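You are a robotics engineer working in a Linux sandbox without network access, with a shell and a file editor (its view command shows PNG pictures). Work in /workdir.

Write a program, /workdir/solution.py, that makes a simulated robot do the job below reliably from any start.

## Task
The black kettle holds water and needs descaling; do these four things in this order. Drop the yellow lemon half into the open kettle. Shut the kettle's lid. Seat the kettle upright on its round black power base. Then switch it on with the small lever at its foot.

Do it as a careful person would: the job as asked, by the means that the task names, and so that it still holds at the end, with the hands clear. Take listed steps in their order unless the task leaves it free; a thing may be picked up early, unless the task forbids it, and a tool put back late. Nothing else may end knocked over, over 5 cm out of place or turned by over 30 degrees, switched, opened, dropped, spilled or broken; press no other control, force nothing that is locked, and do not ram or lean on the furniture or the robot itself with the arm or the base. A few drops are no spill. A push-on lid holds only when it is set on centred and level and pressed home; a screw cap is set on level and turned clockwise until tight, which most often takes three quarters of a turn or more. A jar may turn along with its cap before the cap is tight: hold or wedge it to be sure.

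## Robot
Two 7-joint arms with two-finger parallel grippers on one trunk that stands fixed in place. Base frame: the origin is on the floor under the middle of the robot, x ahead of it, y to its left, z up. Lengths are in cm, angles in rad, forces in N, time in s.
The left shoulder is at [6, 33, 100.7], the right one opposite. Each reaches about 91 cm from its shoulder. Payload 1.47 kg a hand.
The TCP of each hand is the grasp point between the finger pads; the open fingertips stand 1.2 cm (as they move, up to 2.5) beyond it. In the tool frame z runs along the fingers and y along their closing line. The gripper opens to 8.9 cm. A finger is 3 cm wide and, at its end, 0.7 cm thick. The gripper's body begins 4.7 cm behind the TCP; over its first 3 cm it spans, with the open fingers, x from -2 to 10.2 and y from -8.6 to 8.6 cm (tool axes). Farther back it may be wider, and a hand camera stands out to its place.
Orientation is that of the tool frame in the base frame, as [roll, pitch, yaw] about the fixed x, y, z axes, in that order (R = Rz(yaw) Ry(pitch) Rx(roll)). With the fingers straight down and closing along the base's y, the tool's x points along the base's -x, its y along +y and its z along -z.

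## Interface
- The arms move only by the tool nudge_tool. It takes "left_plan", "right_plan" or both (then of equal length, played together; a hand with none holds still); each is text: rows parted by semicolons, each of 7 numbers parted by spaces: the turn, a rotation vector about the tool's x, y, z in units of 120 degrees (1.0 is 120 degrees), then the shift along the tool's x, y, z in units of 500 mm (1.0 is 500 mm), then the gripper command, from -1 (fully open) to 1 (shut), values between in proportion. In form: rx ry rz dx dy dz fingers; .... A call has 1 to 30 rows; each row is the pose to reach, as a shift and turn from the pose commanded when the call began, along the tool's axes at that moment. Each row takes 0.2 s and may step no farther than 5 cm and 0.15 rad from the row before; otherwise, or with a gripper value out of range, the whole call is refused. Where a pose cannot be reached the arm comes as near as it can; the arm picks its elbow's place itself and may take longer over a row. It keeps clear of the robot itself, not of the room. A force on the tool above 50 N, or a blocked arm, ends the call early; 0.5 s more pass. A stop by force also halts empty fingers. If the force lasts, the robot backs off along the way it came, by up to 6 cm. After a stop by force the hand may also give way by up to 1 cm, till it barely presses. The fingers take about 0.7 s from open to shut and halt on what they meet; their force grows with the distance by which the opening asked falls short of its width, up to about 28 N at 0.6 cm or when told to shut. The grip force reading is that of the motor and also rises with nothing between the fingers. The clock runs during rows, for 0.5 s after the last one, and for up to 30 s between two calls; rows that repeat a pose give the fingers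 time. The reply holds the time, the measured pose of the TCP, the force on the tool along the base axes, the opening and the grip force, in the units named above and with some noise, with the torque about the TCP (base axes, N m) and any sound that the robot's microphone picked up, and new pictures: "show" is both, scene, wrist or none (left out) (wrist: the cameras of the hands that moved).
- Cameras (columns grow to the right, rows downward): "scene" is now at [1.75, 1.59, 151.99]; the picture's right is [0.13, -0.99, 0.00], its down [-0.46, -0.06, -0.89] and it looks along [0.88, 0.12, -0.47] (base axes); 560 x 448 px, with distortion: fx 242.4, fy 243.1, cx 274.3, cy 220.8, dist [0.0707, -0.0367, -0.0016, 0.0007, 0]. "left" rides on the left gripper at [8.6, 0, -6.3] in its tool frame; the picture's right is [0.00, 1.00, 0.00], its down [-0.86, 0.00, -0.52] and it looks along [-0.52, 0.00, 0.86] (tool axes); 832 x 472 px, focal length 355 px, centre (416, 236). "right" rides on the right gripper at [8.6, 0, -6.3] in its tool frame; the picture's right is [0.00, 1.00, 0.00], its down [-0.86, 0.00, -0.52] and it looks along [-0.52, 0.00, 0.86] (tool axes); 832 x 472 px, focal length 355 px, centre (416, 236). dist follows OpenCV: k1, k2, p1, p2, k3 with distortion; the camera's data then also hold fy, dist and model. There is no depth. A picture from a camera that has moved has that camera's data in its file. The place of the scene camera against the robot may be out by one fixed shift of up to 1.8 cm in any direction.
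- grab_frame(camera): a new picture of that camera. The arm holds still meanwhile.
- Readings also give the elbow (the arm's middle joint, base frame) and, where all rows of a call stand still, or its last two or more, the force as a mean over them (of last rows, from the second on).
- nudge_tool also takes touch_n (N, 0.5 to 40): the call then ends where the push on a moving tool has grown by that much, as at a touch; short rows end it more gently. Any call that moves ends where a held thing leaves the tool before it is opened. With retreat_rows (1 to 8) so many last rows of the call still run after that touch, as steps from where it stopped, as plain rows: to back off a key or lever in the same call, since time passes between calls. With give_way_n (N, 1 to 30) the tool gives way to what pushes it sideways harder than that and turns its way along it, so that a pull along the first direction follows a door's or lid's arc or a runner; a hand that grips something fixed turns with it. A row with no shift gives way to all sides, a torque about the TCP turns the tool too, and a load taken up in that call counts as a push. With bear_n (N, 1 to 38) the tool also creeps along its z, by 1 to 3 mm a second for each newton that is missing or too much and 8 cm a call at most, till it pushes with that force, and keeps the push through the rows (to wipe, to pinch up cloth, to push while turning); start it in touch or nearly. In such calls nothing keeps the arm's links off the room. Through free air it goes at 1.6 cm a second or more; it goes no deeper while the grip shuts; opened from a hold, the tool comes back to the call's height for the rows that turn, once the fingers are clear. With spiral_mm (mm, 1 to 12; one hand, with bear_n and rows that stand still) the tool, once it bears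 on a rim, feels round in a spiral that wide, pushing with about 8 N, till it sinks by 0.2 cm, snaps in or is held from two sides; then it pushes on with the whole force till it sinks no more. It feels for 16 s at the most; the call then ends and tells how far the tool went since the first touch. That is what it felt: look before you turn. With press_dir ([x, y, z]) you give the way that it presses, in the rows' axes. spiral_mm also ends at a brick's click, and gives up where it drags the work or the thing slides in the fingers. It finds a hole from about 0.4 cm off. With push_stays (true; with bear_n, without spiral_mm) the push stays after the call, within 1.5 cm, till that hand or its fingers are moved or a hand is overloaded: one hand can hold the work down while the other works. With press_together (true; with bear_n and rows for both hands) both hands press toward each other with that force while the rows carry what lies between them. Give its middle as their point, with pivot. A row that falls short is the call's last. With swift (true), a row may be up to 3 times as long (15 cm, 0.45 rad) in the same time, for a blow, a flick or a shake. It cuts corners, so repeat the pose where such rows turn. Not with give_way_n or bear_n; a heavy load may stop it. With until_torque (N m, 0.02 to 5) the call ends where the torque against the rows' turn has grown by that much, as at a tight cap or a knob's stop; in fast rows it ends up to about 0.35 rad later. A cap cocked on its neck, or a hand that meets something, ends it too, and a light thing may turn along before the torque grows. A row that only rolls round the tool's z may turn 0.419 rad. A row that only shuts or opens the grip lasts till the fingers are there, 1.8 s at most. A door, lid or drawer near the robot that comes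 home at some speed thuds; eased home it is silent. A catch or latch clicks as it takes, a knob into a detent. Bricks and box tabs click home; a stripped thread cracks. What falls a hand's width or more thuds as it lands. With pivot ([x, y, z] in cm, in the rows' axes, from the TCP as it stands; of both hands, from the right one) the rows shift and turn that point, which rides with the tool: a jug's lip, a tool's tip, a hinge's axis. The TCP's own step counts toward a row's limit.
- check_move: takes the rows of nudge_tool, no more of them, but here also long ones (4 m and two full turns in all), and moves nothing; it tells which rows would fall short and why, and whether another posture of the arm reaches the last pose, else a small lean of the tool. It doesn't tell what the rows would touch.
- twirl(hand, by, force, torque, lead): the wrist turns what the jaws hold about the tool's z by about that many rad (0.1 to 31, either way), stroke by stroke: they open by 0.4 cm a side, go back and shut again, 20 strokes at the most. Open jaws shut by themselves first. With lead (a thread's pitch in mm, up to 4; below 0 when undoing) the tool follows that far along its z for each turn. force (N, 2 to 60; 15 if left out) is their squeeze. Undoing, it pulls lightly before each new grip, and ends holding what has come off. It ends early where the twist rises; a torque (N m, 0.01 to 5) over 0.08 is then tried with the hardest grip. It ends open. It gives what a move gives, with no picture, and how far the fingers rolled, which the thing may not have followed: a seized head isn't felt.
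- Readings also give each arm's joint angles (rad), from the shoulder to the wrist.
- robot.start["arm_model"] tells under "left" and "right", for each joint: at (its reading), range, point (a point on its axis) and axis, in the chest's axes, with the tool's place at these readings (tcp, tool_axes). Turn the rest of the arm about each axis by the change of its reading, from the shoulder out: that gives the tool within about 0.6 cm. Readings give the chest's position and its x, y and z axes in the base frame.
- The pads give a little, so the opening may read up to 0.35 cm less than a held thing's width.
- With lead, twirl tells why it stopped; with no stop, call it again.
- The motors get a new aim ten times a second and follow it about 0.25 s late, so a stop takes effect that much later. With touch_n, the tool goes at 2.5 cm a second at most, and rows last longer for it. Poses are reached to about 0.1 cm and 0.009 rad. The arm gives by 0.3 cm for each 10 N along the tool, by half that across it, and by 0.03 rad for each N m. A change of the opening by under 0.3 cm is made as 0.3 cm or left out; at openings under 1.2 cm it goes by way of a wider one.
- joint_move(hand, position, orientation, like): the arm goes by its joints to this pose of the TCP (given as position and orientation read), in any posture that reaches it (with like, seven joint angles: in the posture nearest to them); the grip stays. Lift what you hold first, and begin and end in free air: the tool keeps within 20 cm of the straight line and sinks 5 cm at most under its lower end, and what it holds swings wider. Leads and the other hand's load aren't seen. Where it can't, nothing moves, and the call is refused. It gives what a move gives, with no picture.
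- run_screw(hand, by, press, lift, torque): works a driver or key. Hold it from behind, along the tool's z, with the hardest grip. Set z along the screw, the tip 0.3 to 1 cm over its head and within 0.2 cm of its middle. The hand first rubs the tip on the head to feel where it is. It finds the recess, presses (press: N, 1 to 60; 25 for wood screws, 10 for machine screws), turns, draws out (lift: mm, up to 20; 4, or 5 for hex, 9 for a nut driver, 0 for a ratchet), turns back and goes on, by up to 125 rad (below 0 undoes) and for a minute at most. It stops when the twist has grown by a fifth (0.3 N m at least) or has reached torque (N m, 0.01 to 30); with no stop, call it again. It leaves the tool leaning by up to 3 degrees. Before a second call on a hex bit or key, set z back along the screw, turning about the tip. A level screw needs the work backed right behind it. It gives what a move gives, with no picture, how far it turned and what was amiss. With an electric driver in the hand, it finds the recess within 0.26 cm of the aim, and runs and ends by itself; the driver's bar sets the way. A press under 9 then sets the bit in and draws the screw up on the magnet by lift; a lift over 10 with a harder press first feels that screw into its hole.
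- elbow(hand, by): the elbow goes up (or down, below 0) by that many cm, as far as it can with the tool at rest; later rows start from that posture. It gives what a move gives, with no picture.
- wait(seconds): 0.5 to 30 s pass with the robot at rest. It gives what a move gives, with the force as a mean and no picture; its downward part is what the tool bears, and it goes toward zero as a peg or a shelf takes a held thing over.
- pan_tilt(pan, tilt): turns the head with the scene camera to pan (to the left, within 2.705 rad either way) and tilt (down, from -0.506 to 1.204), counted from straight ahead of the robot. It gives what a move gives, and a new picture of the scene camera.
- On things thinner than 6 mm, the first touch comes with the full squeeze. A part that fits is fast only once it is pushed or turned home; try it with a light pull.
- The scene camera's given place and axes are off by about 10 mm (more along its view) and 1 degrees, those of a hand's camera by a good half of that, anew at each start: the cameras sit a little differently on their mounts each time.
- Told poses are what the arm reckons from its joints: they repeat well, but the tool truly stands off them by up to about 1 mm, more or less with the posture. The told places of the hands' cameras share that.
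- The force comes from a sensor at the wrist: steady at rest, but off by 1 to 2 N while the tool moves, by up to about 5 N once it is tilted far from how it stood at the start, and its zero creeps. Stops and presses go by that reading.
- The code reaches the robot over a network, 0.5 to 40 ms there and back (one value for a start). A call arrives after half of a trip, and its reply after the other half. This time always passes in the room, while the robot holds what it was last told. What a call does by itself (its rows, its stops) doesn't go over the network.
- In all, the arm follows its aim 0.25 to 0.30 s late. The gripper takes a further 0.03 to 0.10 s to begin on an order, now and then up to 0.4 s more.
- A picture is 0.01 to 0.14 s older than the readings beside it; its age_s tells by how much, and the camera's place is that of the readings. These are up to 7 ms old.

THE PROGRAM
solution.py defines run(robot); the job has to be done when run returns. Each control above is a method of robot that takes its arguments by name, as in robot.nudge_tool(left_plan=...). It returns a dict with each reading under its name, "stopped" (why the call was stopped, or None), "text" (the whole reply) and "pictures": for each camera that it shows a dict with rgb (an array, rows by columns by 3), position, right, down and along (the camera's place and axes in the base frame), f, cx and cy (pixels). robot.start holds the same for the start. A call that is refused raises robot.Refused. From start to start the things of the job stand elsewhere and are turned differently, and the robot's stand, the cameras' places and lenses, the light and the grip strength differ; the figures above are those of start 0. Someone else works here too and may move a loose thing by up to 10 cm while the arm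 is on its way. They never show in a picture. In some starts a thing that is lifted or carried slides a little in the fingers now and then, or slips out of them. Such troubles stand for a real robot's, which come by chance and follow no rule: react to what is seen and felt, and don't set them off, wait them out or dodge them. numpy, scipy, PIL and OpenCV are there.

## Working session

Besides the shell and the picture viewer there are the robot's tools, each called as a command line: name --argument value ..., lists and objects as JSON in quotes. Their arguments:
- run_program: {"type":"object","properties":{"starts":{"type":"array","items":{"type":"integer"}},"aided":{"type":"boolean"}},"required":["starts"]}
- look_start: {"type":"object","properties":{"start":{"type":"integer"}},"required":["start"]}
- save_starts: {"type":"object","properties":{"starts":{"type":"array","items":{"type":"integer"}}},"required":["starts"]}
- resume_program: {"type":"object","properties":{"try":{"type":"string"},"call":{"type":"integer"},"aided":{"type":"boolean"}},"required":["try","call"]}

Start 0 reads:
clock: 0.0
left_position: [28.79, 14.03, 129.68]
left_orientation: [3.142, 0.0, 3.14]
left_ft_force: [0.0, 0.0, 0.0]
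left_moment: [0.0, 0.0, 0.0]
left_finger_gap: 8.88
left_finger_force: 0.1
left_joint angles: [0.892, -0.3, -0.129, 1.332, -0.044, 2.105, -2.396]
left_elbow: [4.21, 36.31, 130.2]
right_position: [28.94, -13.74, 131.79]
right_orientation: [-3.142, 0.002, 3.14]
right_ft_force: [0.0, 0.0, 0.0]
right_moment: [0.0, 0.0, 0.0]
right_finger_gap: 8.88
right_finger_force: 0.1
right_joint angles: [0.677, -0.218, 0.014, 1.176, 0.003, 2.182, -2.447]
right_elbow: [5.01, -33.73, 130.39]
chest position: [0.0, -0.0, 100.71]
chest axes: [[1.0, -0.0004, 0.0], [0.0004, 1.0, 0.0], [0.0, 0.0, 1.0]]
head pan, tilt: [0.133, 0.483]
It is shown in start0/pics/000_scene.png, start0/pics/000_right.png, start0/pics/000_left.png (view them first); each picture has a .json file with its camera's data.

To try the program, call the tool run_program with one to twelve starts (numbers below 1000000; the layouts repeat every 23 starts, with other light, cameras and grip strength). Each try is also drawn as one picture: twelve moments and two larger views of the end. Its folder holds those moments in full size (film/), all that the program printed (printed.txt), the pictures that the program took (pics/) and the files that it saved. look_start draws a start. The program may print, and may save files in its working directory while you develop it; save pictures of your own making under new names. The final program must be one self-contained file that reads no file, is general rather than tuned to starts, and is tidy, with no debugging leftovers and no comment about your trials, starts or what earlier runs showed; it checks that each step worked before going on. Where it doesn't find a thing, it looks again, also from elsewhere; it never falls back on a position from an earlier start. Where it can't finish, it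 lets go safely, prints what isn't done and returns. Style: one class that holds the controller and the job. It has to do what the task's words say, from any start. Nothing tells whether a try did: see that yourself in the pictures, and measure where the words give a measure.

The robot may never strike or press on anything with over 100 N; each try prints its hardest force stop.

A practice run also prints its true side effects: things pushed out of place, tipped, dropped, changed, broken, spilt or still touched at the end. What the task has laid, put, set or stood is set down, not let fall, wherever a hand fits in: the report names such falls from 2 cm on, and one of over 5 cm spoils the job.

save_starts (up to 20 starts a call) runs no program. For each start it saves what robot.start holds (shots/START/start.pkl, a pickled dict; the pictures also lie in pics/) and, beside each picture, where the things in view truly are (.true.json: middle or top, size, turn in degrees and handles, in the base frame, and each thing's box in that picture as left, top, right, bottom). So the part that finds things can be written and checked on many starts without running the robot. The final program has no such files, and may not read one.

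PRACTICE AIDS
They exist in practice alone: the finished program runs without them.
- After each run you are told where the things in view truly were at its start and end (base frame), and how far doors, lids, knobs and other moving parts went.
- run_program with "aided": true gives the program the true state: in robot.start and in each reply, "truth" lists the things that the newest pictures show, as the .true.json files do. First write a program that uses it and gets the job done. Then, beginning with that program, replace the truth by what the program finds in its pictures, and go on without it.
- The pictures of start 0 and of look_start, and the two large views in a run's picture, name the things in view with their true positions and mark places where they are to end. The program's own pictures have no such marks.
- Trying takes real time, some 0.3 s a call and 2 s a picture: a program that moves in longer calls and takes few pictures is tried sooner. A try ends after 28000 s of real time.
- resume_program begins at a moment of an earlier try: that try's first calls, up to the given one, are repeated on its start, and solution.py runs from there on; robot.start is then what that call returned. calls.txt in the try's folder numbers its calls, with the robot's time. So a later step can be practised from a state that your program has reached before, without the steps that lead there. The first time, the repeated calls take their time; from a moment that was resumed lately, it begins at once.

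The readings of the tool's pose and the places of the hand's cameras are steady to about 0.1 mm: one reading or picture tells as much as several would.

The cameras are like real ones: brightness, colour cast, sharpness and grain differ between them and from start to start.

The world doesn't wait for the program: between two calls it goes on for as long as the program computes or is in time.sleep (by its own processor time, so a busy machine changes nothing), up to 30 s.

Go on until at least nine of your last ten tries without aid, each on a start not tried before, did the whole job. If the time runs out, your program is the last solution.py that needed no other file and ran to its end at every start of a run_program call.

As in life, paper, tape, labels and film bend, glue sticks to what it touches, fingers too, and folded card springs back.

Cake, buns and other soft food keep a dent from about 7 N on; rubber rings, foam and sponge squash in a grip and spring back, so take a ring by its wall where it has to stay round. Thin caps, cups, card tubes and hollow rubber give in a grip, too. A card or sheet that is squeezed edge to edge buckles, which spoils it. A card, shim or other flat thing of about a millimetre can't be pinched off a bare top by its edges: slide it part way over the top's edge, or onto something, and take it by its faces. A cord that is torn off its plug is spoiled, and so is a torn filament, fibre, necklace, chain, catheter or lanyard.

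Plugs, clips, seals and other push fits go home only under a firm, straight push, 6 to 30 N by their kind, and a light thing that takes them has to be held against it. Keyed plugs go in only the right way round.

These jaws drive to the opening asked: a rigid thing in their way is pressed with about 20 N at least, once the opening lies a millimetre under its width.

```bash
cd /workdir; ls -laR . | head -50; cat start0/pics/*.json; python3 --version; nproc; free -g
```

```text
.:
total 16
drwxr-xr-x  4 agent agent 4096 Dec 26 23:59 .
drwxr-xr-x 22 root  root  4096 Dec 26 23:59 ..
drwxr-xr-x  2 agent agent 4096 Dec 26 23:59 pics
drwxr-xr-x  3 agent agent 4096 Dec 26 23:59 start0

./pics:
total 8
drwxr-xr-x 2 agent agent 4096 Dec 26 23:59 .
drwxr-xr-x 4 agent agent 4096 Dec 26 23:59 ..

./start0:
total 12
drwxr-xr-x 3 agent agent 4096 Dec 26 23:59 .
drwxr-xr-x 4 agent agent 4096 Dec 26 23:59 ..
drwxr-xr-x 2 agent agent 4096 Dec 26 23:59 pics

./start0/pics:
total 1300
drwxr-xr-x 2 agent agent   4096 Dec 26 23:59 .
drwxr-xr-x 3 agent agent   4096 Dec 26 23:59 ..
-rw-r--r-- 1 agent agent    192 Jan  1  1970 000_left.json
-rw-r--r-- 1 agent agent 472716 Jan  1  1970 000_left.png
-rw-r--r-- 1 agent agent    194 Jan  1  1970 000_right.json
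-rw-r--r-- 1 agent agent 491757 Jan  1  1970 000_right.png
-rw-r--r-- 1 agent agent    270 Jan  1  1970 000_scene.json
-rw-r--r-- 1 agent agent 337029 Jan  1  1970 000_scene.png
{"position": [20.13, 14.16, 135.96], "right": [0.0017, 1.0, -0.0008], "down": [0.856, -0.001, 0.5169], "along": [0.5169, -0.0016, -0.856], "f": 355.2, "cx": 416.0, "cy": 236.0, "age_s": 0.028}{"position": [20.35, -13.71, 138.01], "right": [0.0022, 1.0, 0.0002], "down": [0.8556, -0.0019, 0.5177], "along": [0.5177, -0.001, -0.8556], "f": 355.2, "cx": 416.0, "cy": 236.0, "age_s": 0.054}{"position": [1.75, 1.59, 151.99], "right": [0.1316, -0.9913, 0.0], "down": [-0.461, -0.0612, -0.8853], "along": [0.8776, 0.1165, -0.465], "f": 242.4, "cx": 274.3, "cy": 220.8, "fy": 243.1, "dist": [0.0707, -0.0367, -0.0016, 0.0007, 0], "model": "radial", "age_s": 0.03}Python 3.13.15
2
               total        used        free      shared  buff/cache   available
Mem:               3           0           3           0           0           3
Swap:              0           0           0
```

View /workdir/start0/pics/000_scene.png

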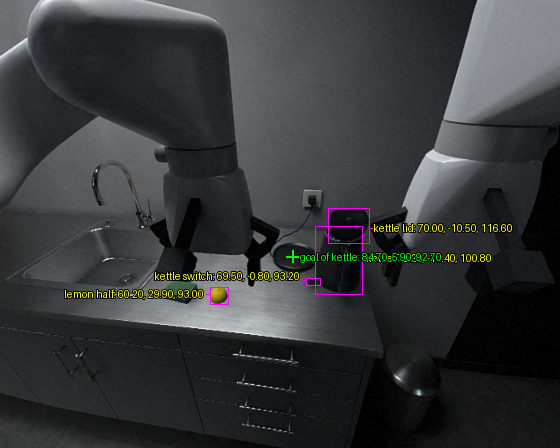

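View /workdir/start0/pics/000_right.png

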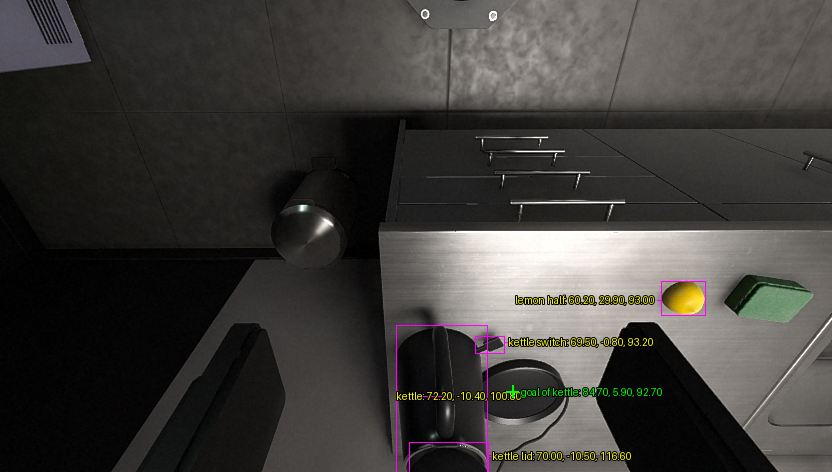

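View /workdir/start0/pics/000_left.png

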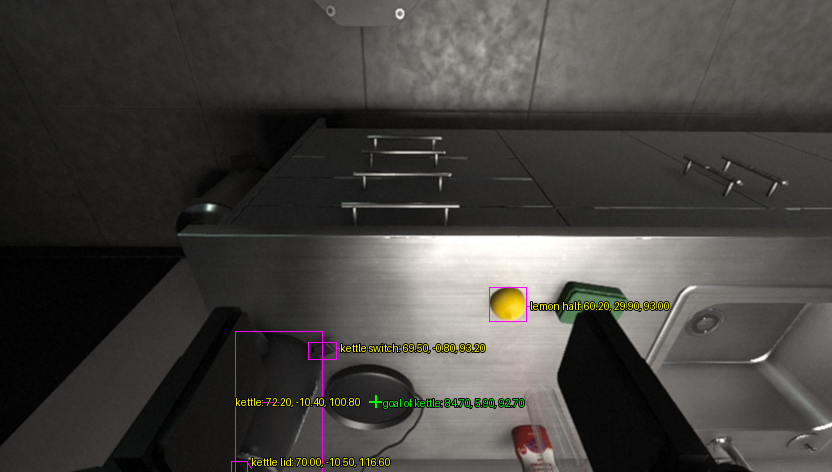

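save_starts --starts '[0,1,2,3,4,5,6,7,8,9,10,11]'

```text
shots/0: start.pkl, pics/000_scene.true.json, pics/000_right.true.json, pics/000_left.true.json
shots/1: start.pkl, pics/000_scene.true.json, pics/000_right.true.json, pics/000_left.true.json
shots/2: start.pkl, pics/000_scene.true.json, pics/000_right.true.json, pics/000_left.true.json
shots/3: start.pkl, pics/000_scene.true.json, pics/000_right.true.json, pics/000_left.true.json
shots/4: start.pkl, pics/000_scene.true.json, pics/000_right.true.json, pics/000_left.true.json
shots/5: start.pkl, pics/000_scene.true.json, pics/000_right.true.json, pics/000_left.true.json
shots/6: start.pkl, pics/000_scene.true.json, pics/000_right.true.json, pics/000_left.true.json
shots/7: start.pkl, pics/000_scene.true.json, pics/000_right.true.json, pics/000_left.true.json
shots/8: start.pkl, pics/000_scene.true.json, pics/000_right.true.json, pics/000_left.true.json
shots/9: start.pkl, pics/000_scene.true.json, pics/000_right.true.json, pics/000_left.true.json
shots/10: start.pkl, pics/000_scene.true.json, pics/000_right.true.json, pics/000_left.true.json
shots/11: start.pkl, pics/000_scene.true.json, pics/000_right.true.json, pics/000_left.true.json
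```

```bash
cd /workdir; ls -R shots | head -40; pip list 2>/dev/null
```

```text
shots:
0
1
10
11
2
3
4
5
6
7
8
9

shots/0:
pics
start.pkl

shots/0/pics:
000_left.json
000_left.png
000_left.true.json
000_right.json
000_right.png
000_right.true.json
000_scene.json
000_scene.png
000_scene.true.json

shots/1:
pics
start.pkl

shots/1/pics:
000_left.json
000_left.png
000_left.true.json
000_right.json
000_right.png
000_right.true.json
```

```bash
cd /workdir; cat shots/0/pics/*.true.json; echo; python3 -c "
import pickle, numpy as np, scipy, cv2, PIL
print(np.__version__, scipy.__version__, cv2.__version__, PIL.__version__)
s=pickle.load(open('shots/0/start.pkl','rb'))
for k,v in s.items():
    if k=='pictures':
        for c,p in v.items():
            print(c,{a:(b.shape if a=='rgb' else b) for a,b in p.items()})
    else: print(repr(k),':',v)
"
```

```text
{"time_s": 0.0, "things": [{"name": "lemon half", "centre": [60.2, 29.9, 93.0], "size": [5.8, 5.5, 4.1], "yaw": -132.0, "tilt": 0, "foot_top_z": [91.0, 95.1], "box": [489, 287, 526, 321]}, {"name": "kettle", "centre": [72.2, -10.4, 100.8], "size": [21.9, 15.6, 19.6], "yaw": -179.0, "tilt": 0, "foot_top_z": [91.0, 110.6], "handles": [[62.8, -10.7, 102.3]], "box": [235, 331, 322, 472]}, {"name": "kettle lid", "centre": [70.0, -10.5, 116.6], "handles": [[67.9, -10.5, 118.6]], "moves": "turns", "axis": [0.03, -1.0, 0.0], "pivot": [69.1, -10.5, 110.9], "now": 81.8, "shut_open": [0.0, 82.0], "box": [231, 461, 247, 472]}, {"name": "kettle base", "top": [84.7, 5.9, 92.7], "size": [2.0, 2.0], "yaw": -82.0}, {"name": "kettle switch", "centre": [69.5, -0.8, 93.2], "handles": [[69.2, -0.4, 93.6]], "moves": "turns", "axis": [-0.85, -0.52, 0.0], "pivot": [71.5, -4.2, 93.2], "now": 0.0, "shut_open": [0.0, 14.0], "box": [308, 342, 336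, 359]}]}{"time_s": 0.0, "things": [{"name": "lemon half", "centre": [60.2, 29.9, 93.0], "size": [5.8, 5.5, 4.1], "yaw": -132.0, "tilt": 0, "foot_top_z": [91.0, 95.1], "box": [661, 281, 705, 315]}, {"name": "kettle", "centre": [72.2, -10.4, 100.8], "size": [21.9, 15.6, 19.6], "yaw": -179.0, "tilt": 0, "foot_top_z": [91.0, 110.6], "handles": [[62.8, -10.7, 102.3]], "box": [396, 325, 487, 472]}, {"name": "kettle lid", "centre": [70.0, -10.5, 116.6], "handles": [[67.9, -10.5, 118.6]], "moves": "turns", "axis": [0.03, -1.0, 0.0], "pivot": [69.1, -10.5, 110.9], "now": 81.8, "shut_open": [0.0, 82.0], "box": [409, 442, 488, 472]}, {"name": "kettle base", "top": [84.7, 5.9, 92.7], "size": [2.0, 2.0], "yaw": -82.0}, {"name": "kettle switch", "centre": [69.5, -0.8, 93.2], "handles": [[69.2, -0.4, 93.6]], "moves": "turns", "axis": [-0.85, -0.52, 0.0], "pivot": [71.5, -4.2, 93.2], "now": 0.0, "shut_open": [0.0, 14.0], "box": [475, 336, 504, 353]}]}{"time_s": 0.0, "things": [{"name": "lemon half", "centre": [60.2, 29.9, 93.0], "size": [5.8, 5.5, 4.1], "yaw": -132.0, "tilt": 0, "foot_top_z": [91.0, 95.1], "box": [210, 287, 228, 304]}, {"name": "kettle", "centre": [72.2, -10.4, 100.8], "size": [21.9, 15.6, 19.6], "yaw": -179.0, "tilt": 0, "foot_top_z": [91.0, 110.6], "handles": [[62.8, -10.7, 102.3]], "box": [315, 226, 362, 294]}, {"name": "kettle lid", "centre": [70.0, -10.5, 116.6], "handles": [[67.9, -10.5, 118.6]], "moves": "turns", "axis": [0.03, -1.0, 0.0], "pivot": [69.1, -10.5, 110.9], "now": 81.8, "shut_open": [0.0, 82.0], "box": [328, 208, 369, 243]}, {"name": "kettle base", "top": [84.7, 5.9, 92.7], "size": [2.0, 2.0], "yaw": -82.0}, {"name": "kettle switch", "centre": [69.5, -0.8, 93.2], "handles": [[69.2, -0.4, 93.6]], "moves": "turns", "axis": [-0.85, -0.52, 0.0], "pivot":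 [71.5, -4.2, 93.2], "now": 0.0, "shut_open": [0.0, 14.0], "box": [306, 278, 320, 285]}]}
2.3.5 1.16.1 4.12.0 12.3.0
'stopped' : None
'text' : clock: 0.0
left_position: [28.79, 14.03, 129.68]
left_orientation: [3.142, 0.0, 3.14]
left_ft_force: [0.0, 0.0, 0.0]
left_moment: [0.0, 0.0, 0.0]
left_finger_gap: 8.88
left_finger_force: 0.1
left_joint angles: [0.892, -0.3, -0.129, 1.332, -0.044, 2.105, -2.396]
left_elbow: [4.21, 36.31, 130.2]
right_position: [28.94, -13.74, 131.79]
right_orientation: [-3.142, 0.002, 3.14]
right_ft_force: [0.0, 0.0, 0.0]
right_moment: [0.0, 0.0, 0.0]
right_finger_gap: 8.88
right_finger_force: 0.1
right_joint angles: [0.677, -0.218, 0.014, 1.176, 0.003, 2.182, -2.447]
right_elbow: [5.01, -33.73, 130.39]
chest position: [0.0, -0.0, 100.71]
chest axes: [[1.0, -0.0004, 0.0], [0.0004, 1.0, 0.0], [0.0, 0.0, 1.0]]
head pan, tilt: [0.133, 0.483]
'clock' : 0.0
'left_position' : [28.79, 14.03, 129.68]
'left_orientation' : [3.142, 0.0, 3.14]
'left_ft_force' : [0.0, 0.0, 0.0]
'left_moment' : [0.0, 0.0, 0.0]
'left_finger_gap' : 8.88
'left_finger_force' : 0.1
'left_joint angles' : [0.892, -0.3, -0.129, 1.332, -0.044, 2.105, -2.396]
'left_elbow' : [4.21, 36.31, 130.2]
'right_position' : [28.94, -13.74, 131.79]
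'right_orientation' : [-3.142, 0.002, 3.14]
'right_ft_force' : [0.0, 0.0, 0.0]
'right_moment' : [0.0, 0.0, 0.0]
'right_finger_gap' : 8.88
'right_finger_force' : 0.1
'right_joint angles' : [0.677, -0.218, 0.014, 1.176, 0.003, 2.182, -2.447]
'right_elbow' : [5.01, -33.73, 130.39]
'chest position' : [0.0, -0.0, 100.71]
'chest axes' : [[1.0, -0.0004, 0.0], [0.0004, 1.0, 0.0], [0.0, 0.0, 1.0]]
'head pan, tilt' : [0.133, 0.483]
scene {'position': array([  1.75,   1.59, 151.99]), 'right': array([ 0.1316, -0.9913,  0.    ]), 'down': array([-0.461 , -0.0612, -0.8853]), 'along': array([ 0.8776,  0.1165, -0.465 ]), 'f': 242.4, 'cx': 274.3, 'cy': 220.8, 'fy': 243.1, 'dist': array([ 0.0707, -0.0367, -0.0016,  0.0007,  0.    ]), 'model': 'radial', 'age_s': 0.03, 'rgb': (448, 560, 3)}
right {'position': array([ 20.35, -13.71, 138.01]), 'right': array([2.2e-03, 1.0e+00, 2.0e-04]), 'down': array([ 0.8556, -0.0019,  0.5177]), 'along': array([ 0.5177, -0.001 , -0.8556]), 'f': 355.2, 'cx': 416.0, 'cy': 236.0, 'age_s': 0.054, 'rgb': (472, 832, 3)}
left {'position': array([ 20.13,  14.16, 135.96]), 'right': array([ 1.7e-03,  1.0e+00, -8.0e-04]), 'down': array([ 0.856 , -0.001 ,  0.5169]), 'along': array([ 0.5169, -0.0016, -0.856 ]), 'f': 355.2, 'cx': 416.0, 'cy': 236.0, 'age_s': 0.028, 'rgb': (472, 832, 3)}
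'arm_model' : {'left': {'at': [0.89204, -0.2995, -0.12933, 1.33238, -0.04416, 2.10557, -2.39634], 'range': [[-3.05433, 3.05433], [-2.02458, 2.05949], [-3.05433, 3.05433], [-0.05236, 3.15905], [-3.05433, 3.05433], [-1.65806, 3.10669], [-3.05433, 3.05433]], 'point': [[6.0, 33.0, 0.0], [6.0, 33.0, 0.0], [0.57, 39.73, 28.0], [4.22, 36.28, 29.53], [23.2, 19.22, 53.66], [23.2, 19.22, 53.66], [28.78, 14.06, 43.96]], 'axis': [[0.0, 0.0, -1.0], [0.7784, 0.6278, 0.0], [0.1852, -0.2296, -0.9555], [0.6945, 0.7185, -0.038], [-0.6318, 0.5838, -0.5099], [0.6787, 0.7345, -0.0001], [-0.0001, 0.0002, 1.0]], 'slides': [False, False, False, False, False, False, False], 'tcp': [28.78, 14.05, 28.98], 'tool_axes': [[-1.0, 0.0007, -0.0001], [0.0007, 1.0, -0.0002], [0.0001, -0.0002, -1.0]]}, 'right': {'at': [0.67771, -0.21886, 0.01466, 1.17705, 0.00349, 2.18219, -2.4466], 'range': [[-3.05433, 3.05433], [-2.02458, 2.05949], [-3.05433, 3.05433], [-0.05236, 3.15905], [-3.05433, 3.05433], [-1.65806, 3.10669], [-3.05433, 3.05433]], 'point': [[6.0, -33.0, 0.0], [6.0, -33.0, 0.0], [1.05, -36.99, 28.6], [4.99, -33.71, 29.74], [23.08, -18.61, 55.78], [23.08, -18.61, 55.78], [28.93, -13.75, 46.08]], 'axis': [[0.0, 0.0, 1.0], [-0.627, 0.779, 0.0], [-0.1691, -0.1361, 0.9762], [-0.6381, 0.7699, -0.0032], [0.6287, 0.5235, 0.575], [-0.6397, 0.7686, -0.0003], [0.0011, 0.0005, -1.0]], 'slides': [False, False, False, False, False, False, False], 'tcp': [28.95, -13.74, 31.1], 'tool_axes': [[-1.0, 0.0009, -0.0011], [0.0009, 1.0, 0.0005], [0.0011, 0.0005, -1.0]]}}
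```

```bash
cd /workdir; python3 -c "
import matplotlib; print(matplotlib.__version__)"; python3 -c "import sklearn"; python3 -c "import torch"; python3 -c "import numba"; which gcc g++ cc; python3 -c "
from PIL import Image
W=Image.new('RGB',(560*3,448*2))
for j in range(2):
  for i in range(6):
    W.paste(Image.open(f'shots/{j*6+i}/pics/000_scene.png'),((i%3)*560,(i//3)*448))
  W.save(f'/tmp/m{j}.png')
"
```

```text
Traceback (most recent call last):
  File "<string>", line 2, in <module>
    import matplotlib; print(matplotlib.__version__)
    ^^^^^^^^^^^^^^^^^
ModuleNotFoundError: No module named 'matplotlib'
Traceback (most recent call last):
  File "<string>", line 1, in <module>
    import sklearn
ModuleNotFoundError: No module named 'sklearn'
Traceback (most recent call last):
  File "<string>", line 1, in <module>
    import torch
ModuleNotFoundError: No module named 'torch'
Traceback (most recent call last):
  File "<string>", line 1, in <module>
    import numba
ModuleNotFoundError: No module named 'numba'
which: no gcc in (/usr/local/sbin:/usr/local/bin:/usr/sbin:/usr/bin:/sbin:/bin)
which: no g++ in (/usr/local/sbin:/usr/local/bin:/usr/sbin:/usr/bin:/sbin:/bin)
which: no cc in (/usr/local/sbin:/usr/local/bin:/usr/sbin:/usr/bin:/sbin:/bin)
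```

View /tmp/m0.png

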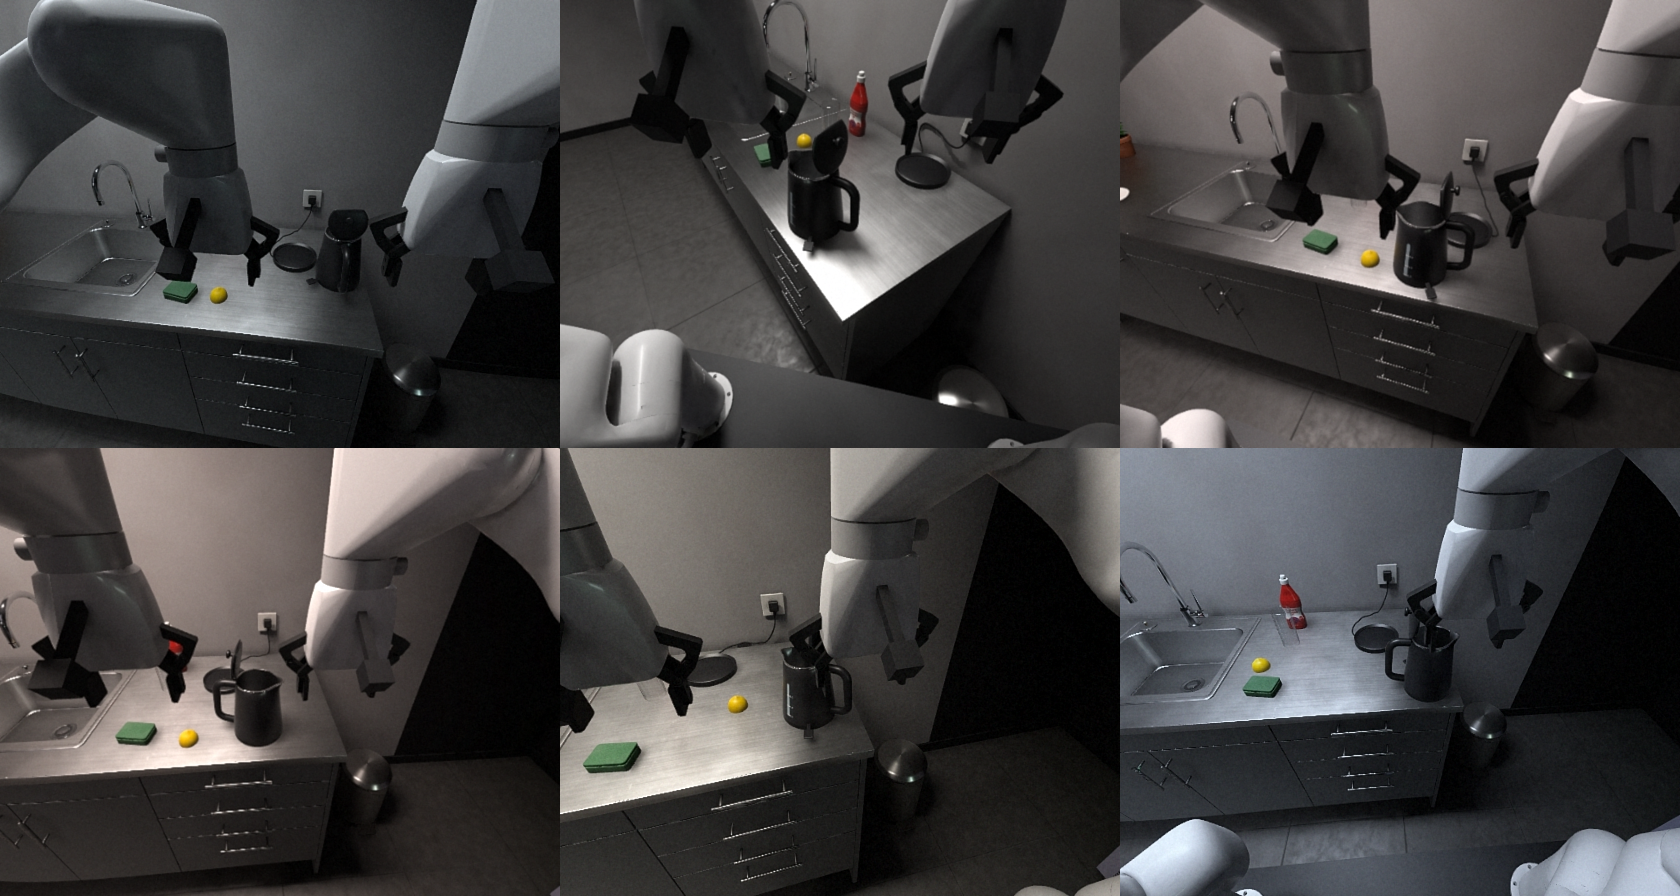

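View /tmp/m1.png

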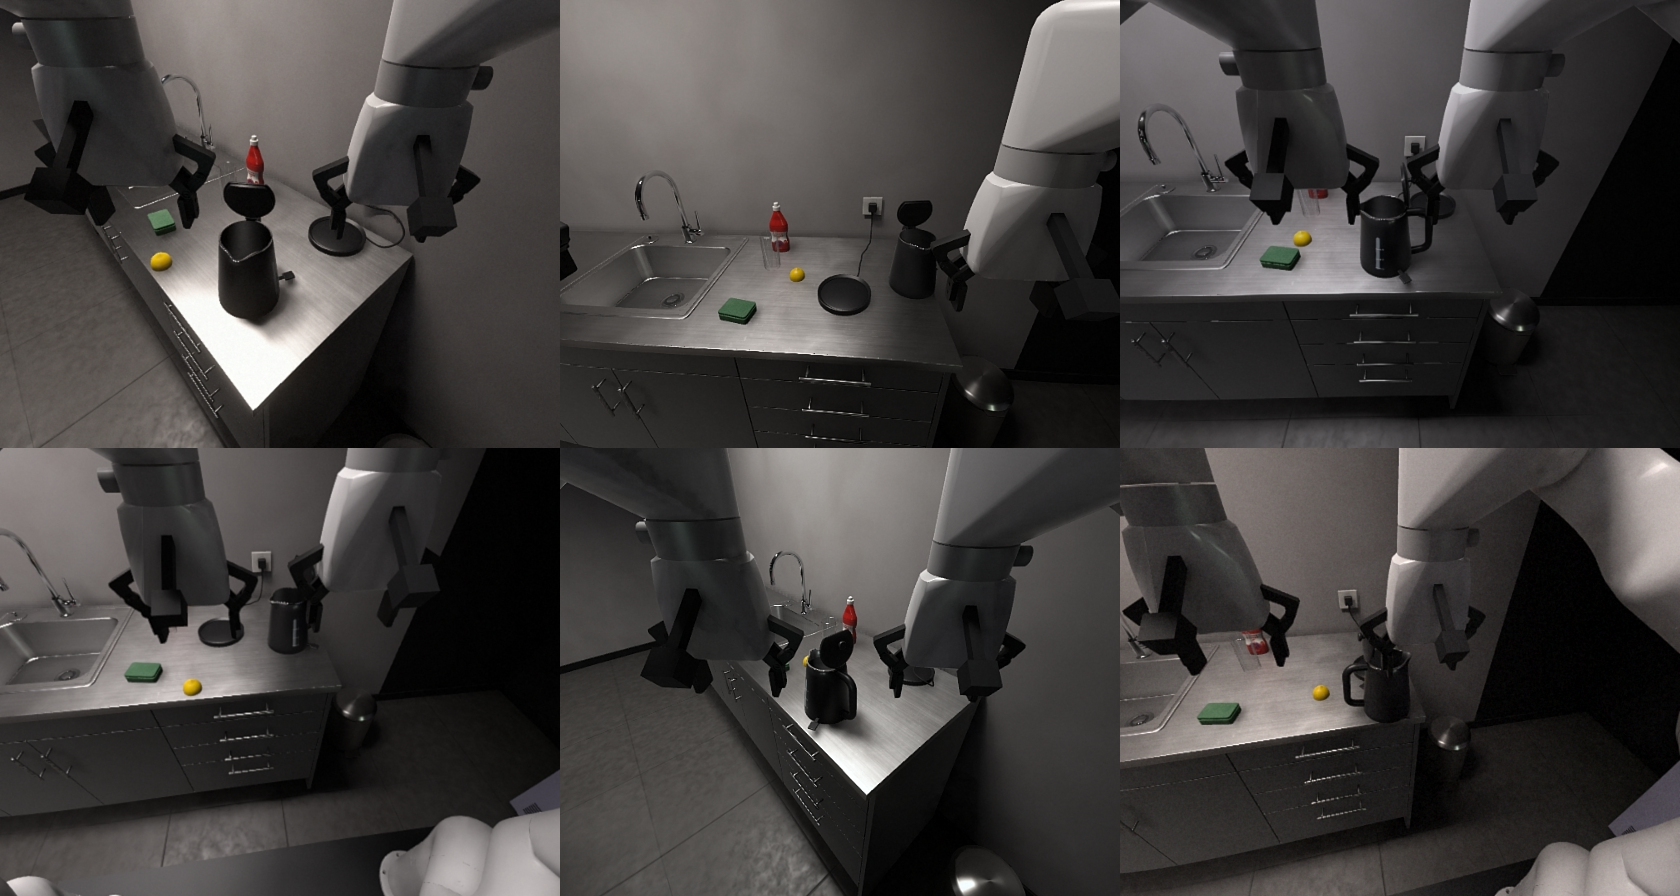

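```bash
cd /workdir; mkdir -p dev; cat > dev/summ.py <<'E'
import json,pickle,sys,numpy as np
for i in map(int,sys.argv[1:]):
    s=pickle.load(open(f'shots/{i}/start.pkl','rb'))
    T={}
    for c in ('scene','left','right'):
        for t in json.load(open(f'shots/{i}/pics/000_{c}.true.json'))['things']: T[t['name']]=t
    print('==',i,'L',s['left_position'],'R',s['right_position'],'chest',s['chest position'],s['head pan, tilt'],s['pictures']['scene']['position'],s['pictures']['scene']['f'],s['pictures']['left']['f'])
    for n,t in T.items():
        print('   ',n,{k:v for k,v in t.items() if k not in('name','box','moves','tilt')})
E
python3 dev/summ.py 0 1 2 3 4 5 6 7 8 9 10 11
```

```text
== 0 L [28.79, 14.03, 129.68] R [28.94, -13.74, 131.79] chest [0.0, -0.0, 100.71] [0.133, 0.483] [  1.75   1.59 151.99] 242.4 355.2
    lemon half {'centre': [60.2, 29.9, 93.0], 'size': [5.8, 5.5, 4.1], 'yaw': -132.0, 'foot_top_z': [91.0, 95.1]}
    kettle {'centre': [72.2, -10.4, 100.8], 'size': [21.9, 15.6, 19.6], 'yaw': -179.0, 'foot_top_z': [91.0, 110.6], 'handles': [[62.8, -10.7, 102.3]]}
    kettle lid {'centre': [70.0, -10.5, 116.6], 'handles': [[67.9, -10.5, 118.6]], 'axis': [0.03, -1.0, 0.0], 'pivot': [69.1, -10.5, 110.9], 'now': 81.8, 'shut_open': [0.0, 82.0]}
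    kettle base {'top': [84.7, 5.9, 92.7], 'size': [2.0, 2.0], 'yaw': -82.0}
    kettle switch {'centre': [69.5, -0.8, 93.2], 'handles': [[69.2, -0.4, 93.6]], 'axis': [-0.85, -0.52, 0.0], 'pivot': [71.5, -4.2, 93.2], 'now': 0.0, 'shut_open': [0.0, 14.0]}
== 1 L [25.4, 19.6, 129.69] R [31.58, -5.5, 129.65] chest [0.01, 0.0, 100.69] [0.194, 0.826] [ -0.2    1.95 148.15] 271.3 355.2
    lemon half {'centre': [88.7, 30.8, 93.0], 'size': [5.8, 5.5, 4.1], 'yaw': -8.0, 'foot_top_z': [91.0, 95.1]}
    kettle {'centre': [49.2, 14.5, 100.8], 'size': [21.9, 15.6, 19.6], 'yaw': -116.0, 'foot_top_z': [91.0, 110.6], 'handles': [[45.0, 6.1, 102.3]]}
    kettle lid {'centre': [48.3, 12.5, 116.6], 'handles': [[47.3, 10.7, 118.6]], 'axis': [0.9, -0.44, 0.0], 'pivot': [47.8, 11.8, 110.9], 'now': 81.8, 'shut_open': [0.0, 82.0]}
    kettle base {'top': [79.3, -13.0, 92.7], 'size': [2.0, 2.0], 'yaw': -170.0}
    kettle switch {'centre': [39.4, 16.6, 93.2], 'handles': [[38.9, 16.6, 93.6]], 'axis': [0.06, -1.0, 0.0], 'pivot': [43.3, 16.9, 93.2], 'now': 0.0, 'shut_open': [0.0, 14.0]}
== 2 L [28.16, 15.29, 129.67] R [30.68, -9.27, 129.67] chest [-0.01, -0.0, 100.69] [0.271, 0.653] [  0.69   3.02 150.01] 268.1 355.2
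    lemon half {'centre': [57.4, 25.4, 93.0], 'size': [5.8, 5.5, 4.1], 'yaw': 171.0, 'foot_top_z': [91.0, 95.1]}
    kettle {'centre': [58.5, 7.2, 100.8], 'size': [21.9, 15.6, 19.6], 'yaw': -94.0, 'foot_top_z': [91.0, 110.6], 'handles': [[57.8, -2.1, 102.3]]}
    kettle lid {'centre': [58.4, 5.1, 116.6], 'handles': [[58.2, 3.0, 118.6]], 'axis': [1.0, -0.07, 0.0], 'pivot': [58.3, 4.2, 110.9], 'now': 81.8, 'shut_open': [0.0, 82.0]}
    kettle base {'top': [79.2, -0.8, 92.7], 'size': [2.0, 2.0], 'yaw': 92.0}
    kettle switch {'centre': [48.7, 5.6, 93.2], 'handles': [[48.2, 5.3, 93.6]], 'axis': [0.43, -0.9, 0.0], 'pivot': [52.2, 7.2, 93.2], 'now': 0.0, 'shut_open': [0.0, 14.0]}
== 3 L [28.12, 15.31, 131.93] R [29.89, -11.53, 129.67] chest [0.01, -0.01, 100.69] [-0.072, 0.555] [  1.55  -0.84 151.14] 250.3 355.2
    lemon half {'centre': [57.0, 22.1, 93.0], 'size': [5.8, 5.5, 4.1], 'yaw': 32.0, 'foot_top_z': [91.0, 95.1]}
    kettle {'centre': [60.7, 3.6, 100.8], 'size': [21.9, 15.6, 19.6], 'yaw': 82.0, 'foot_top_z': [91.0, 110.6], 'handles': [[62.0, 12.8, 102.3]]}
    kettle lid {'centre': [60.9, 5.7, 116.6], 'handles': [[61.3, 7.8, 118.6]], 'axis': [-0.99, 0.14, 0.0], 'pivot': [61.1, 6.6, 110.9], 'now': 81.8, 'shut_open': [0.0, 82.0]}
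    kettle base {'top': [87.7, 13.5, 92.7], 'size': [2.0, 2.0], 'yaw': 173.0}
== 4 L [29.6, 12.23, 129.64] R [28.99, -13.7, 129.7] chest [0.01, 0.01, 100.69] [-0.246, 0.604] [  1.    -2.82 150.56] 290.5 355.2
    lemon half {'centre': [73.2, 9.8, 93.0], 'size': [5.8, 5.5, 4.1], 'yaw': 54.0, 'foot_top_z': [91.0, 95.1]}
    kettle {'centre': [64.0, -13.4, 100.8], 'size': [21.9, 15.6, 19.6], 'yaw': -130.0, 'foot_top_z': [91.0, 110.6], 'handles': [[58.0, -20.6, 102.3]]}
    kettle lid {'centre': [62.6, -15.1, 116.6], 'handles': [[61.2, -16.7, 118.6]], 'axis': [0.77, -0.64, 0.0], 'pivot': [62.0, -15.7, 110.9], 'now': 81.8, 'shut_open': [0.0, 82.0]}
    kettle base {'top': [94.5, 19.7, 92.7], 'size': [2.0, 2.0], 'yaw': -174.0}
    kettle switch {'centre': [55.0, -9.1, 93.2], 'handles': [[54.5, -9.0, 93.6]], 'axis': [-0.18, -0.98, 0.0], 'pivot': [58.9, -9.8, 93.2], 'now': 0.0, 'shut_open': [0.0, 14.0]}
== 5 L [28.35, 52.09, 129.68] R [29.25, -13.13, 129.69] chest [0.01, -0.0, 100.7] [-0.068, 0.742] [  0.54  -0.73 149.03] 250.9 355.2
    lemon half {'centre': [71.3, 42.4, 93.0], 'size': [5.8, 5.5, 4.1], 'yaw': -127.0, 'foot_top_z': [91.0, 95.1]}
    kettle {'centre': [57.7, -12.1, 100.8], 'size': [21.9, 15.6, 19.6], 'yaw': 89.0, 'foot_top_z': [91.0, 110.6], 'handles': [[57.9, -2.7, 102.3]]}
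    kettle lid {'centre': [57.7, -9.9, 116.6], 'handles': [[57.8, -7.8, 118.6]], 'axis': [-1.0, 0.02, 0.0], 'pivot': [57.7, -9.1, 110.9], 'now': 81.8, 'shut_open': [0.0, 82.0]}
    kettle base {'top': [84.7, 0.9, 92.7], 'size': [2.0, 2.0], 'yaw': -101.0}
    kettle switch {'centre': [67.4, -9.9, 93.2], 'handles': [[67.8, -9.7, 93.6]], 'axis': [-0.48, 0.88, 0.0], 'pivot': [63.9, -11.8, 93.2], 'now': 0.0, 'shut_open': [0.0, 14.0]}
== 6 L [27.72, 16.16, 132.42] R [30.04, -11.09, 129.67] chest [0.01, 0.01, 100.69] [0.054, 0.641] [  1.14   0.61 150.14] 285.5 355.2
    lemon half {'centre': [58.8, 35.2, 93.0], 'size': [5.8, 5.5, 4.1], 'yaw': 110.0, 'foot_top_z': [91.0, 95.1]}
    kettle {'centre': [52.8, 8.5, 100.8], 'size': [21.9, 15.6, 19.6], 'yaw': -5.0, 'foot_top_z': [91.0, 110.6], 'handles': [[62.2, 7.7, 102.3]]}
    kettle lid {'centre': [55.0, 8.4, 116.6], 'handles': [[57.1, 8.1, 118.6]], 'axis': [0.09, 1.0, 0.0], 'pivot': [55.8, 8.3, 110.9], 'now': 81.8, 'shut_open': [0.0, 82.0]}
    kettle base {'top': [73.3, -16.6, 92.7], 'size': [2.0, 2.0], 'yaw': 98.0}
    kettle switch {'centre': [54.3, -1.3, 93.2], 'handles': [[54.5, -1.8, 93.6]], 'axis': [0.91, 0.41, 0.0], 'pivot': [52.7, 2.3, 93.2], 'now': 0.0, 'shut_open': [0.0, 14.0]}
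== 7 L [30.39, 49.43, 129.65] R [28.28, -15.02, 129.68] chest [-0.01, 0.02, 100.71] [0.082, 0.447] [  1.94   1.   152.43] 254.5 355.2
    lemon half {'centre': [79.1, 23.7, 93.0], 'size': [5.8, 5.5, 4.1], 'yaw': 87.0, 'foot_top_z': [91.0, 95.1]}
    kettle {'centre': [80.9, -17.7, 100.8], 'size': [21.9, 15.6, 19.6], 'yaw': 8.0, 'foot_top_z': [91.0, 110.6], 'handles': [[90.2, -16.4, 102.3]]}
    kettle lid {'centre': [83.0, -17.3, 116.6], 'handles': [[85.1, -17.1, 118.6]], 'axis': [-0.14, 0.99, 0.0], 'pivot': [83.9, -17.3, 110.9], 'now': 81.8, 'shut_open': [0.0, 82.0]}
    kettle base {'top': [70.1, 5.5, 92.7], 'size': [2.0, 2.0], 'yaw': 166.0}
    kettle switch {'centre': [84.6, -26.9, 93.2], 'handles': [[84.9, -27.3, 93.6]], 'axis': [0.79, 0.61, 0.0], 'pivot': [82.2, -23.8, 93.2], 'now': 0.0, 'shut_open': [0.0, 14.0]}
== 8 L [30.4, 10.04, 129.75] R [30.28, -10.48, 129.67] chest [0.01, 0.0, 100.7] [-0.01, 0.648] [ 1.1300e+00 -1.2000e-01  1.5006e+02] 265.1 355.2
    lemon half {'centre': [69.3, 29.3, 93.0], 'size': [5.8, 5.5, 4.1], 'yaw': -55.0, 'foot_top_z': [91.0, 95.1]}
    kettle {'centre': [60.4, -1.6, 100.8], 'size': [21.9, 15.6, 19.6], 'yaw': -90.0, 'foot_top_z': [91.0, 110.6], 'handles': [[60.4, -10.9, 102.3]]}
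    kettle lid {'centre': [60.4, -3.7, 116.6], 'handles': [[60.4, -5.8, 118.6]], 'axis': [1.0, 0.0, 0.0], 'pivot': [60.4, -4.6, 110.9], 'now': 81.8, 'shut_open': [0.0, 82.0]}
    kettle base {'top': [89.6, -16.5, 92.7], 'size': [2.0, 2.0], 'yaw': -53.0}
    kettle switch {'centre': [50.7, -4.0, 93.2], 'handles': [[50.3, -4.2, 93.6]], 'axis': [0.5, -0.87, 0.0], 'pivot': [54.1, -2.0, 93.2], 'now': 0.0, 'shut_open': [0.0, 14.0]}
== 9 L [31.59, 5.3, 129.66] R [28.23, -15.11, 132.14] chest [0.0, -0.01, 100.7] [-0.124, 0.759] [  0.37  -1.32 148.85] 248.0 355.2
    lemon half {'centre': [56.9, 17.2, 93.0], 'size': [5.8, 5.5, 4.1], 'yaw': -55.0, 'foot_top_z': [91.0, 95.1]}
    kettle {'centre': [78.9, -19.3, 100.8], 'size': [21.9, 15.6, 19.6], 'yaw': -66.0, 'foot_top_z': [91.0, 110.6], 'handles': [[82.6, -27.9, 102.3]]}
    kettle lid {'centre': [79.8, -21.3, 116.6], 'handles': [[80.6, -23.2, 118.6]], 'axis': [0.92, 0.4, 0.0], 'pivot': [80.1, -22.1, 110.9], 'now': 81.8, 'shut_open': [0.0, 82.0]}
    kettle base {'top': [86.2, 9.0, 92.7], 'size': [2.0, 2.0], 'yaw': 176.0}
    kettle switch {'centre': [71.0, -25.4, 93.2], 'handles': [[70.7, -25.8, 93.6]], 'axis': [0.8, -0.59, 0.0], 'pivot': [73.3, -22.2, 93.2], 'now': 0.0, 'shut_open': [0.0, 14.0]}
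== 10 L [27.24, 16.85, 131.82] R [30.99, -8.38, 129.61] chest [-0.01, -0.01, 100.7] [0.077, 0.611] [  1.28   0.88 150.48] 254.5 355.2
    lemon half {'centre': [93.7, 21.4, 93.0], 'size': [5.8, 5.5, 4.1], 'yaw': -3.0, 'foot_top_z': [91.0, 95.1]}
    kettle {'centre': [64.5, 8.5, 100.8], 'size': [21.9, 15.6, 19.6], 'yaw': -137.0, 'foot_top_z': [91.0, 110.6], 'handles': [[57.7, 2.1, 102.3]]}
    kettle lid {'centre': [63.0, 7.0, 116.6], 'handles': [[61.4, 5.6, 118.6]], 'axis': [0.68, -0.73, 0.0], 'pivot': [62.3, 6.5, 110.9], 'now': 81.8, 'shut_open': [0.0, 82.0]}
    kettle base {'top': [90.2, -20.8, 92.7], 'size': [2.0, 2.0], 'yaw': 60.0}
    kettle switch {'centre': [56.2, 13.9, 93.2], 'handles': [[55.7, 14.1, 93.6]], 'axis': [-0.29, -0.96, 0.0], 'pivot': [59.9, 12.8, 93.2], 'now': 0.0, 'shut_open': [0.0, 14.0]}
== 11 L [30.19, 10.78, 132.82] R [29.18, -13.25, 129.65] chest [-0.0, -0.0, 100.7] [-0.199, 0.635] [  0.97  -2.25 150.21] 248.9 355.2
    lemon half {'centre': [69.4, 8.3, 93.0], 'size': [5.8, 5.5, 4.1], 'yaw': 90.0, 'foot_top_z': [91.0, 95.1]}
    kettle {'centre': [59.3, -10.3, 100.8], 'size': [21.9, 15.6, 19.6], 'yaw': 96.0, 'foot_top_z': [91.0, 110.6], 'handles': [[58.3, -1.0, 102.3]]}
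    kettle lid {'centre': [59.0, -8.1, 116.6], 'handles': [[58.8, -6.0, 118.6]], 'axis': [-0.99, -0.1, 0.0], 'pivot': [59.0, -7.3, 110.9], 'now': 81.8, 'shut_open': [0.0, 82.0]}
    kettle switch {'centre': [68.6, -6.9, 93.2], 'handles': [[69.0, -6.6, 93.6]], 'axis': [-0.59, 0.81, 0.0], 'pivot': [65.4, -9.2, 93.2], 'now': 0.0, 'shut_open': [0.0, 14.0]}
```

```bash
cd /workdir; cat > dev/kin0.py <<'E'
import pickle, numpy as np
from scipy.spatial.transform import Rotation as Rot
np.set_printoptions(precision=3,suppress=True,linewidth=150)
for st in (0,5):
  s=pickle.load(open(f'shots/{st}/start.pkl','rb'))
  for h in ('left','right'):
    m=s['arm_model'][h]
    P=np.array(m['point']);A=np.array(m['axis']);A/=np.linalg.norm(A,axis=1)[:,None]
    R=np.eye(3);t=np.zeros(3)
    print(h)
    for i in range(7):
        print(i,R@P[i]+t,R@A[i])
        Ri=Rot.from_rotvec(-A[i]*m['at'][i]).as_matrix()
        t=R@(P[i]-Ri@P[i])+t;R=R@Ri
    print(R@np.array(m['tcp'])+t,'\n',R@np.array(m['tool_axes']).T)
E
python3 dev/kin0.py
python3 -c "
from PIL import Image
W=Image.new('RGB',(832*2,472*2))
for i,(s,c) in enumerate([(1,'left'),(2,'left'),(6,'left'),(8,'right')]):
    W.paste(Image.open(f'shots/{s}/pics/000_{c}.png'),((i%2)*832,(i//2)*472))
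W.save(f'/tmp/m0.png')
"
```

```text
left
0 [ 6. 33.  0.] [ 0.  0. -1.]
1 [ 6. 33.  0.] [0. 1. 0.]
2 [ 5.999 32.998 29.305] [-0.  0. -1.]
3 [11.249 32.996 29.298] [0. 1. 0.]
4 [ 3.497 33.002 63.554] [-0.  0. -1.]
5 [ 3.497 33.002 63.554] [0. 1. 0.]
6 [-4.099 33.    73.257] [-0.  0. -1.]
[-4.098 33.007 88.237] 
 [[-1. -0.  0.]
 [ 0. -1. -0.]
 [ 0. -0.  1.]]
right
0 [  6. -33.   0.] [0. 0. 1.]
1 [  6. -33.   0.] [0. 1. 0.]
2 [  6.003 -33.005  29.298] [0. 0. 1.]
3 [ 11.255 -32.997  29.298] [-0.  1. -0.]
4 [  3.499 -32.998  63.55 ] [-0.  0.  1.]
5 [  3.499 -32.998  63.55 ] [-0.  1. -0.]
6 [ -4.095 -33.002  73.259] [0. 0. 1.]
[ -4.091 -33.005  88.239] 
 [[-1.  0.  0.]
 [-0. -1.  0.]
 [ 0.  0.  1.]]
left
0 [ 6. 33.  0.] [ 0.  0. -1.]
1 [ 6. 33.  0.] [-0.  1.  0.]
2 [ 5.997 33.003 29.303] [ 0.  0. -1.]
3 [11.249 33.004 29.305] [0. 1. 0.]
4 [ 3.507 32.997 63.553] [-0.  0. -1.]
5 [ 3.507 32.997 63.553] [0. 1. 0.]
6 [-4.1  33.   73.25] [ 0.  0. -1.]
[-4.106 33.006 88.23 ] 
 [[-1. -0. -0.]
 [ 0. -1. -0.]
 [-0. -0.  1.]]
right
0 [  6. -33.   0.] [0. 0. 1.]
1 [  6. -33.   0.] [0. 1. 0.]
2 [  5.998 -33.     29.303] [ 0. -0.  1.]
3 [ 11.256 -33.001  29.297] [0. 1. 0.]
4 [  3.509 -33.003  63.548] [ 0. -0.  1.]
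5 [  3.509 -33.003  63.548] [0. 1. 0.]
6 [ -4.085 -33.003  73.25 ] [ 0. -0.  1.]
[ -4.08  -33.008  88.23 ] 
 [[-1. -0.  0.]
 [ 0. -1. -0.]
 [ 0. -0.  1.]]
```

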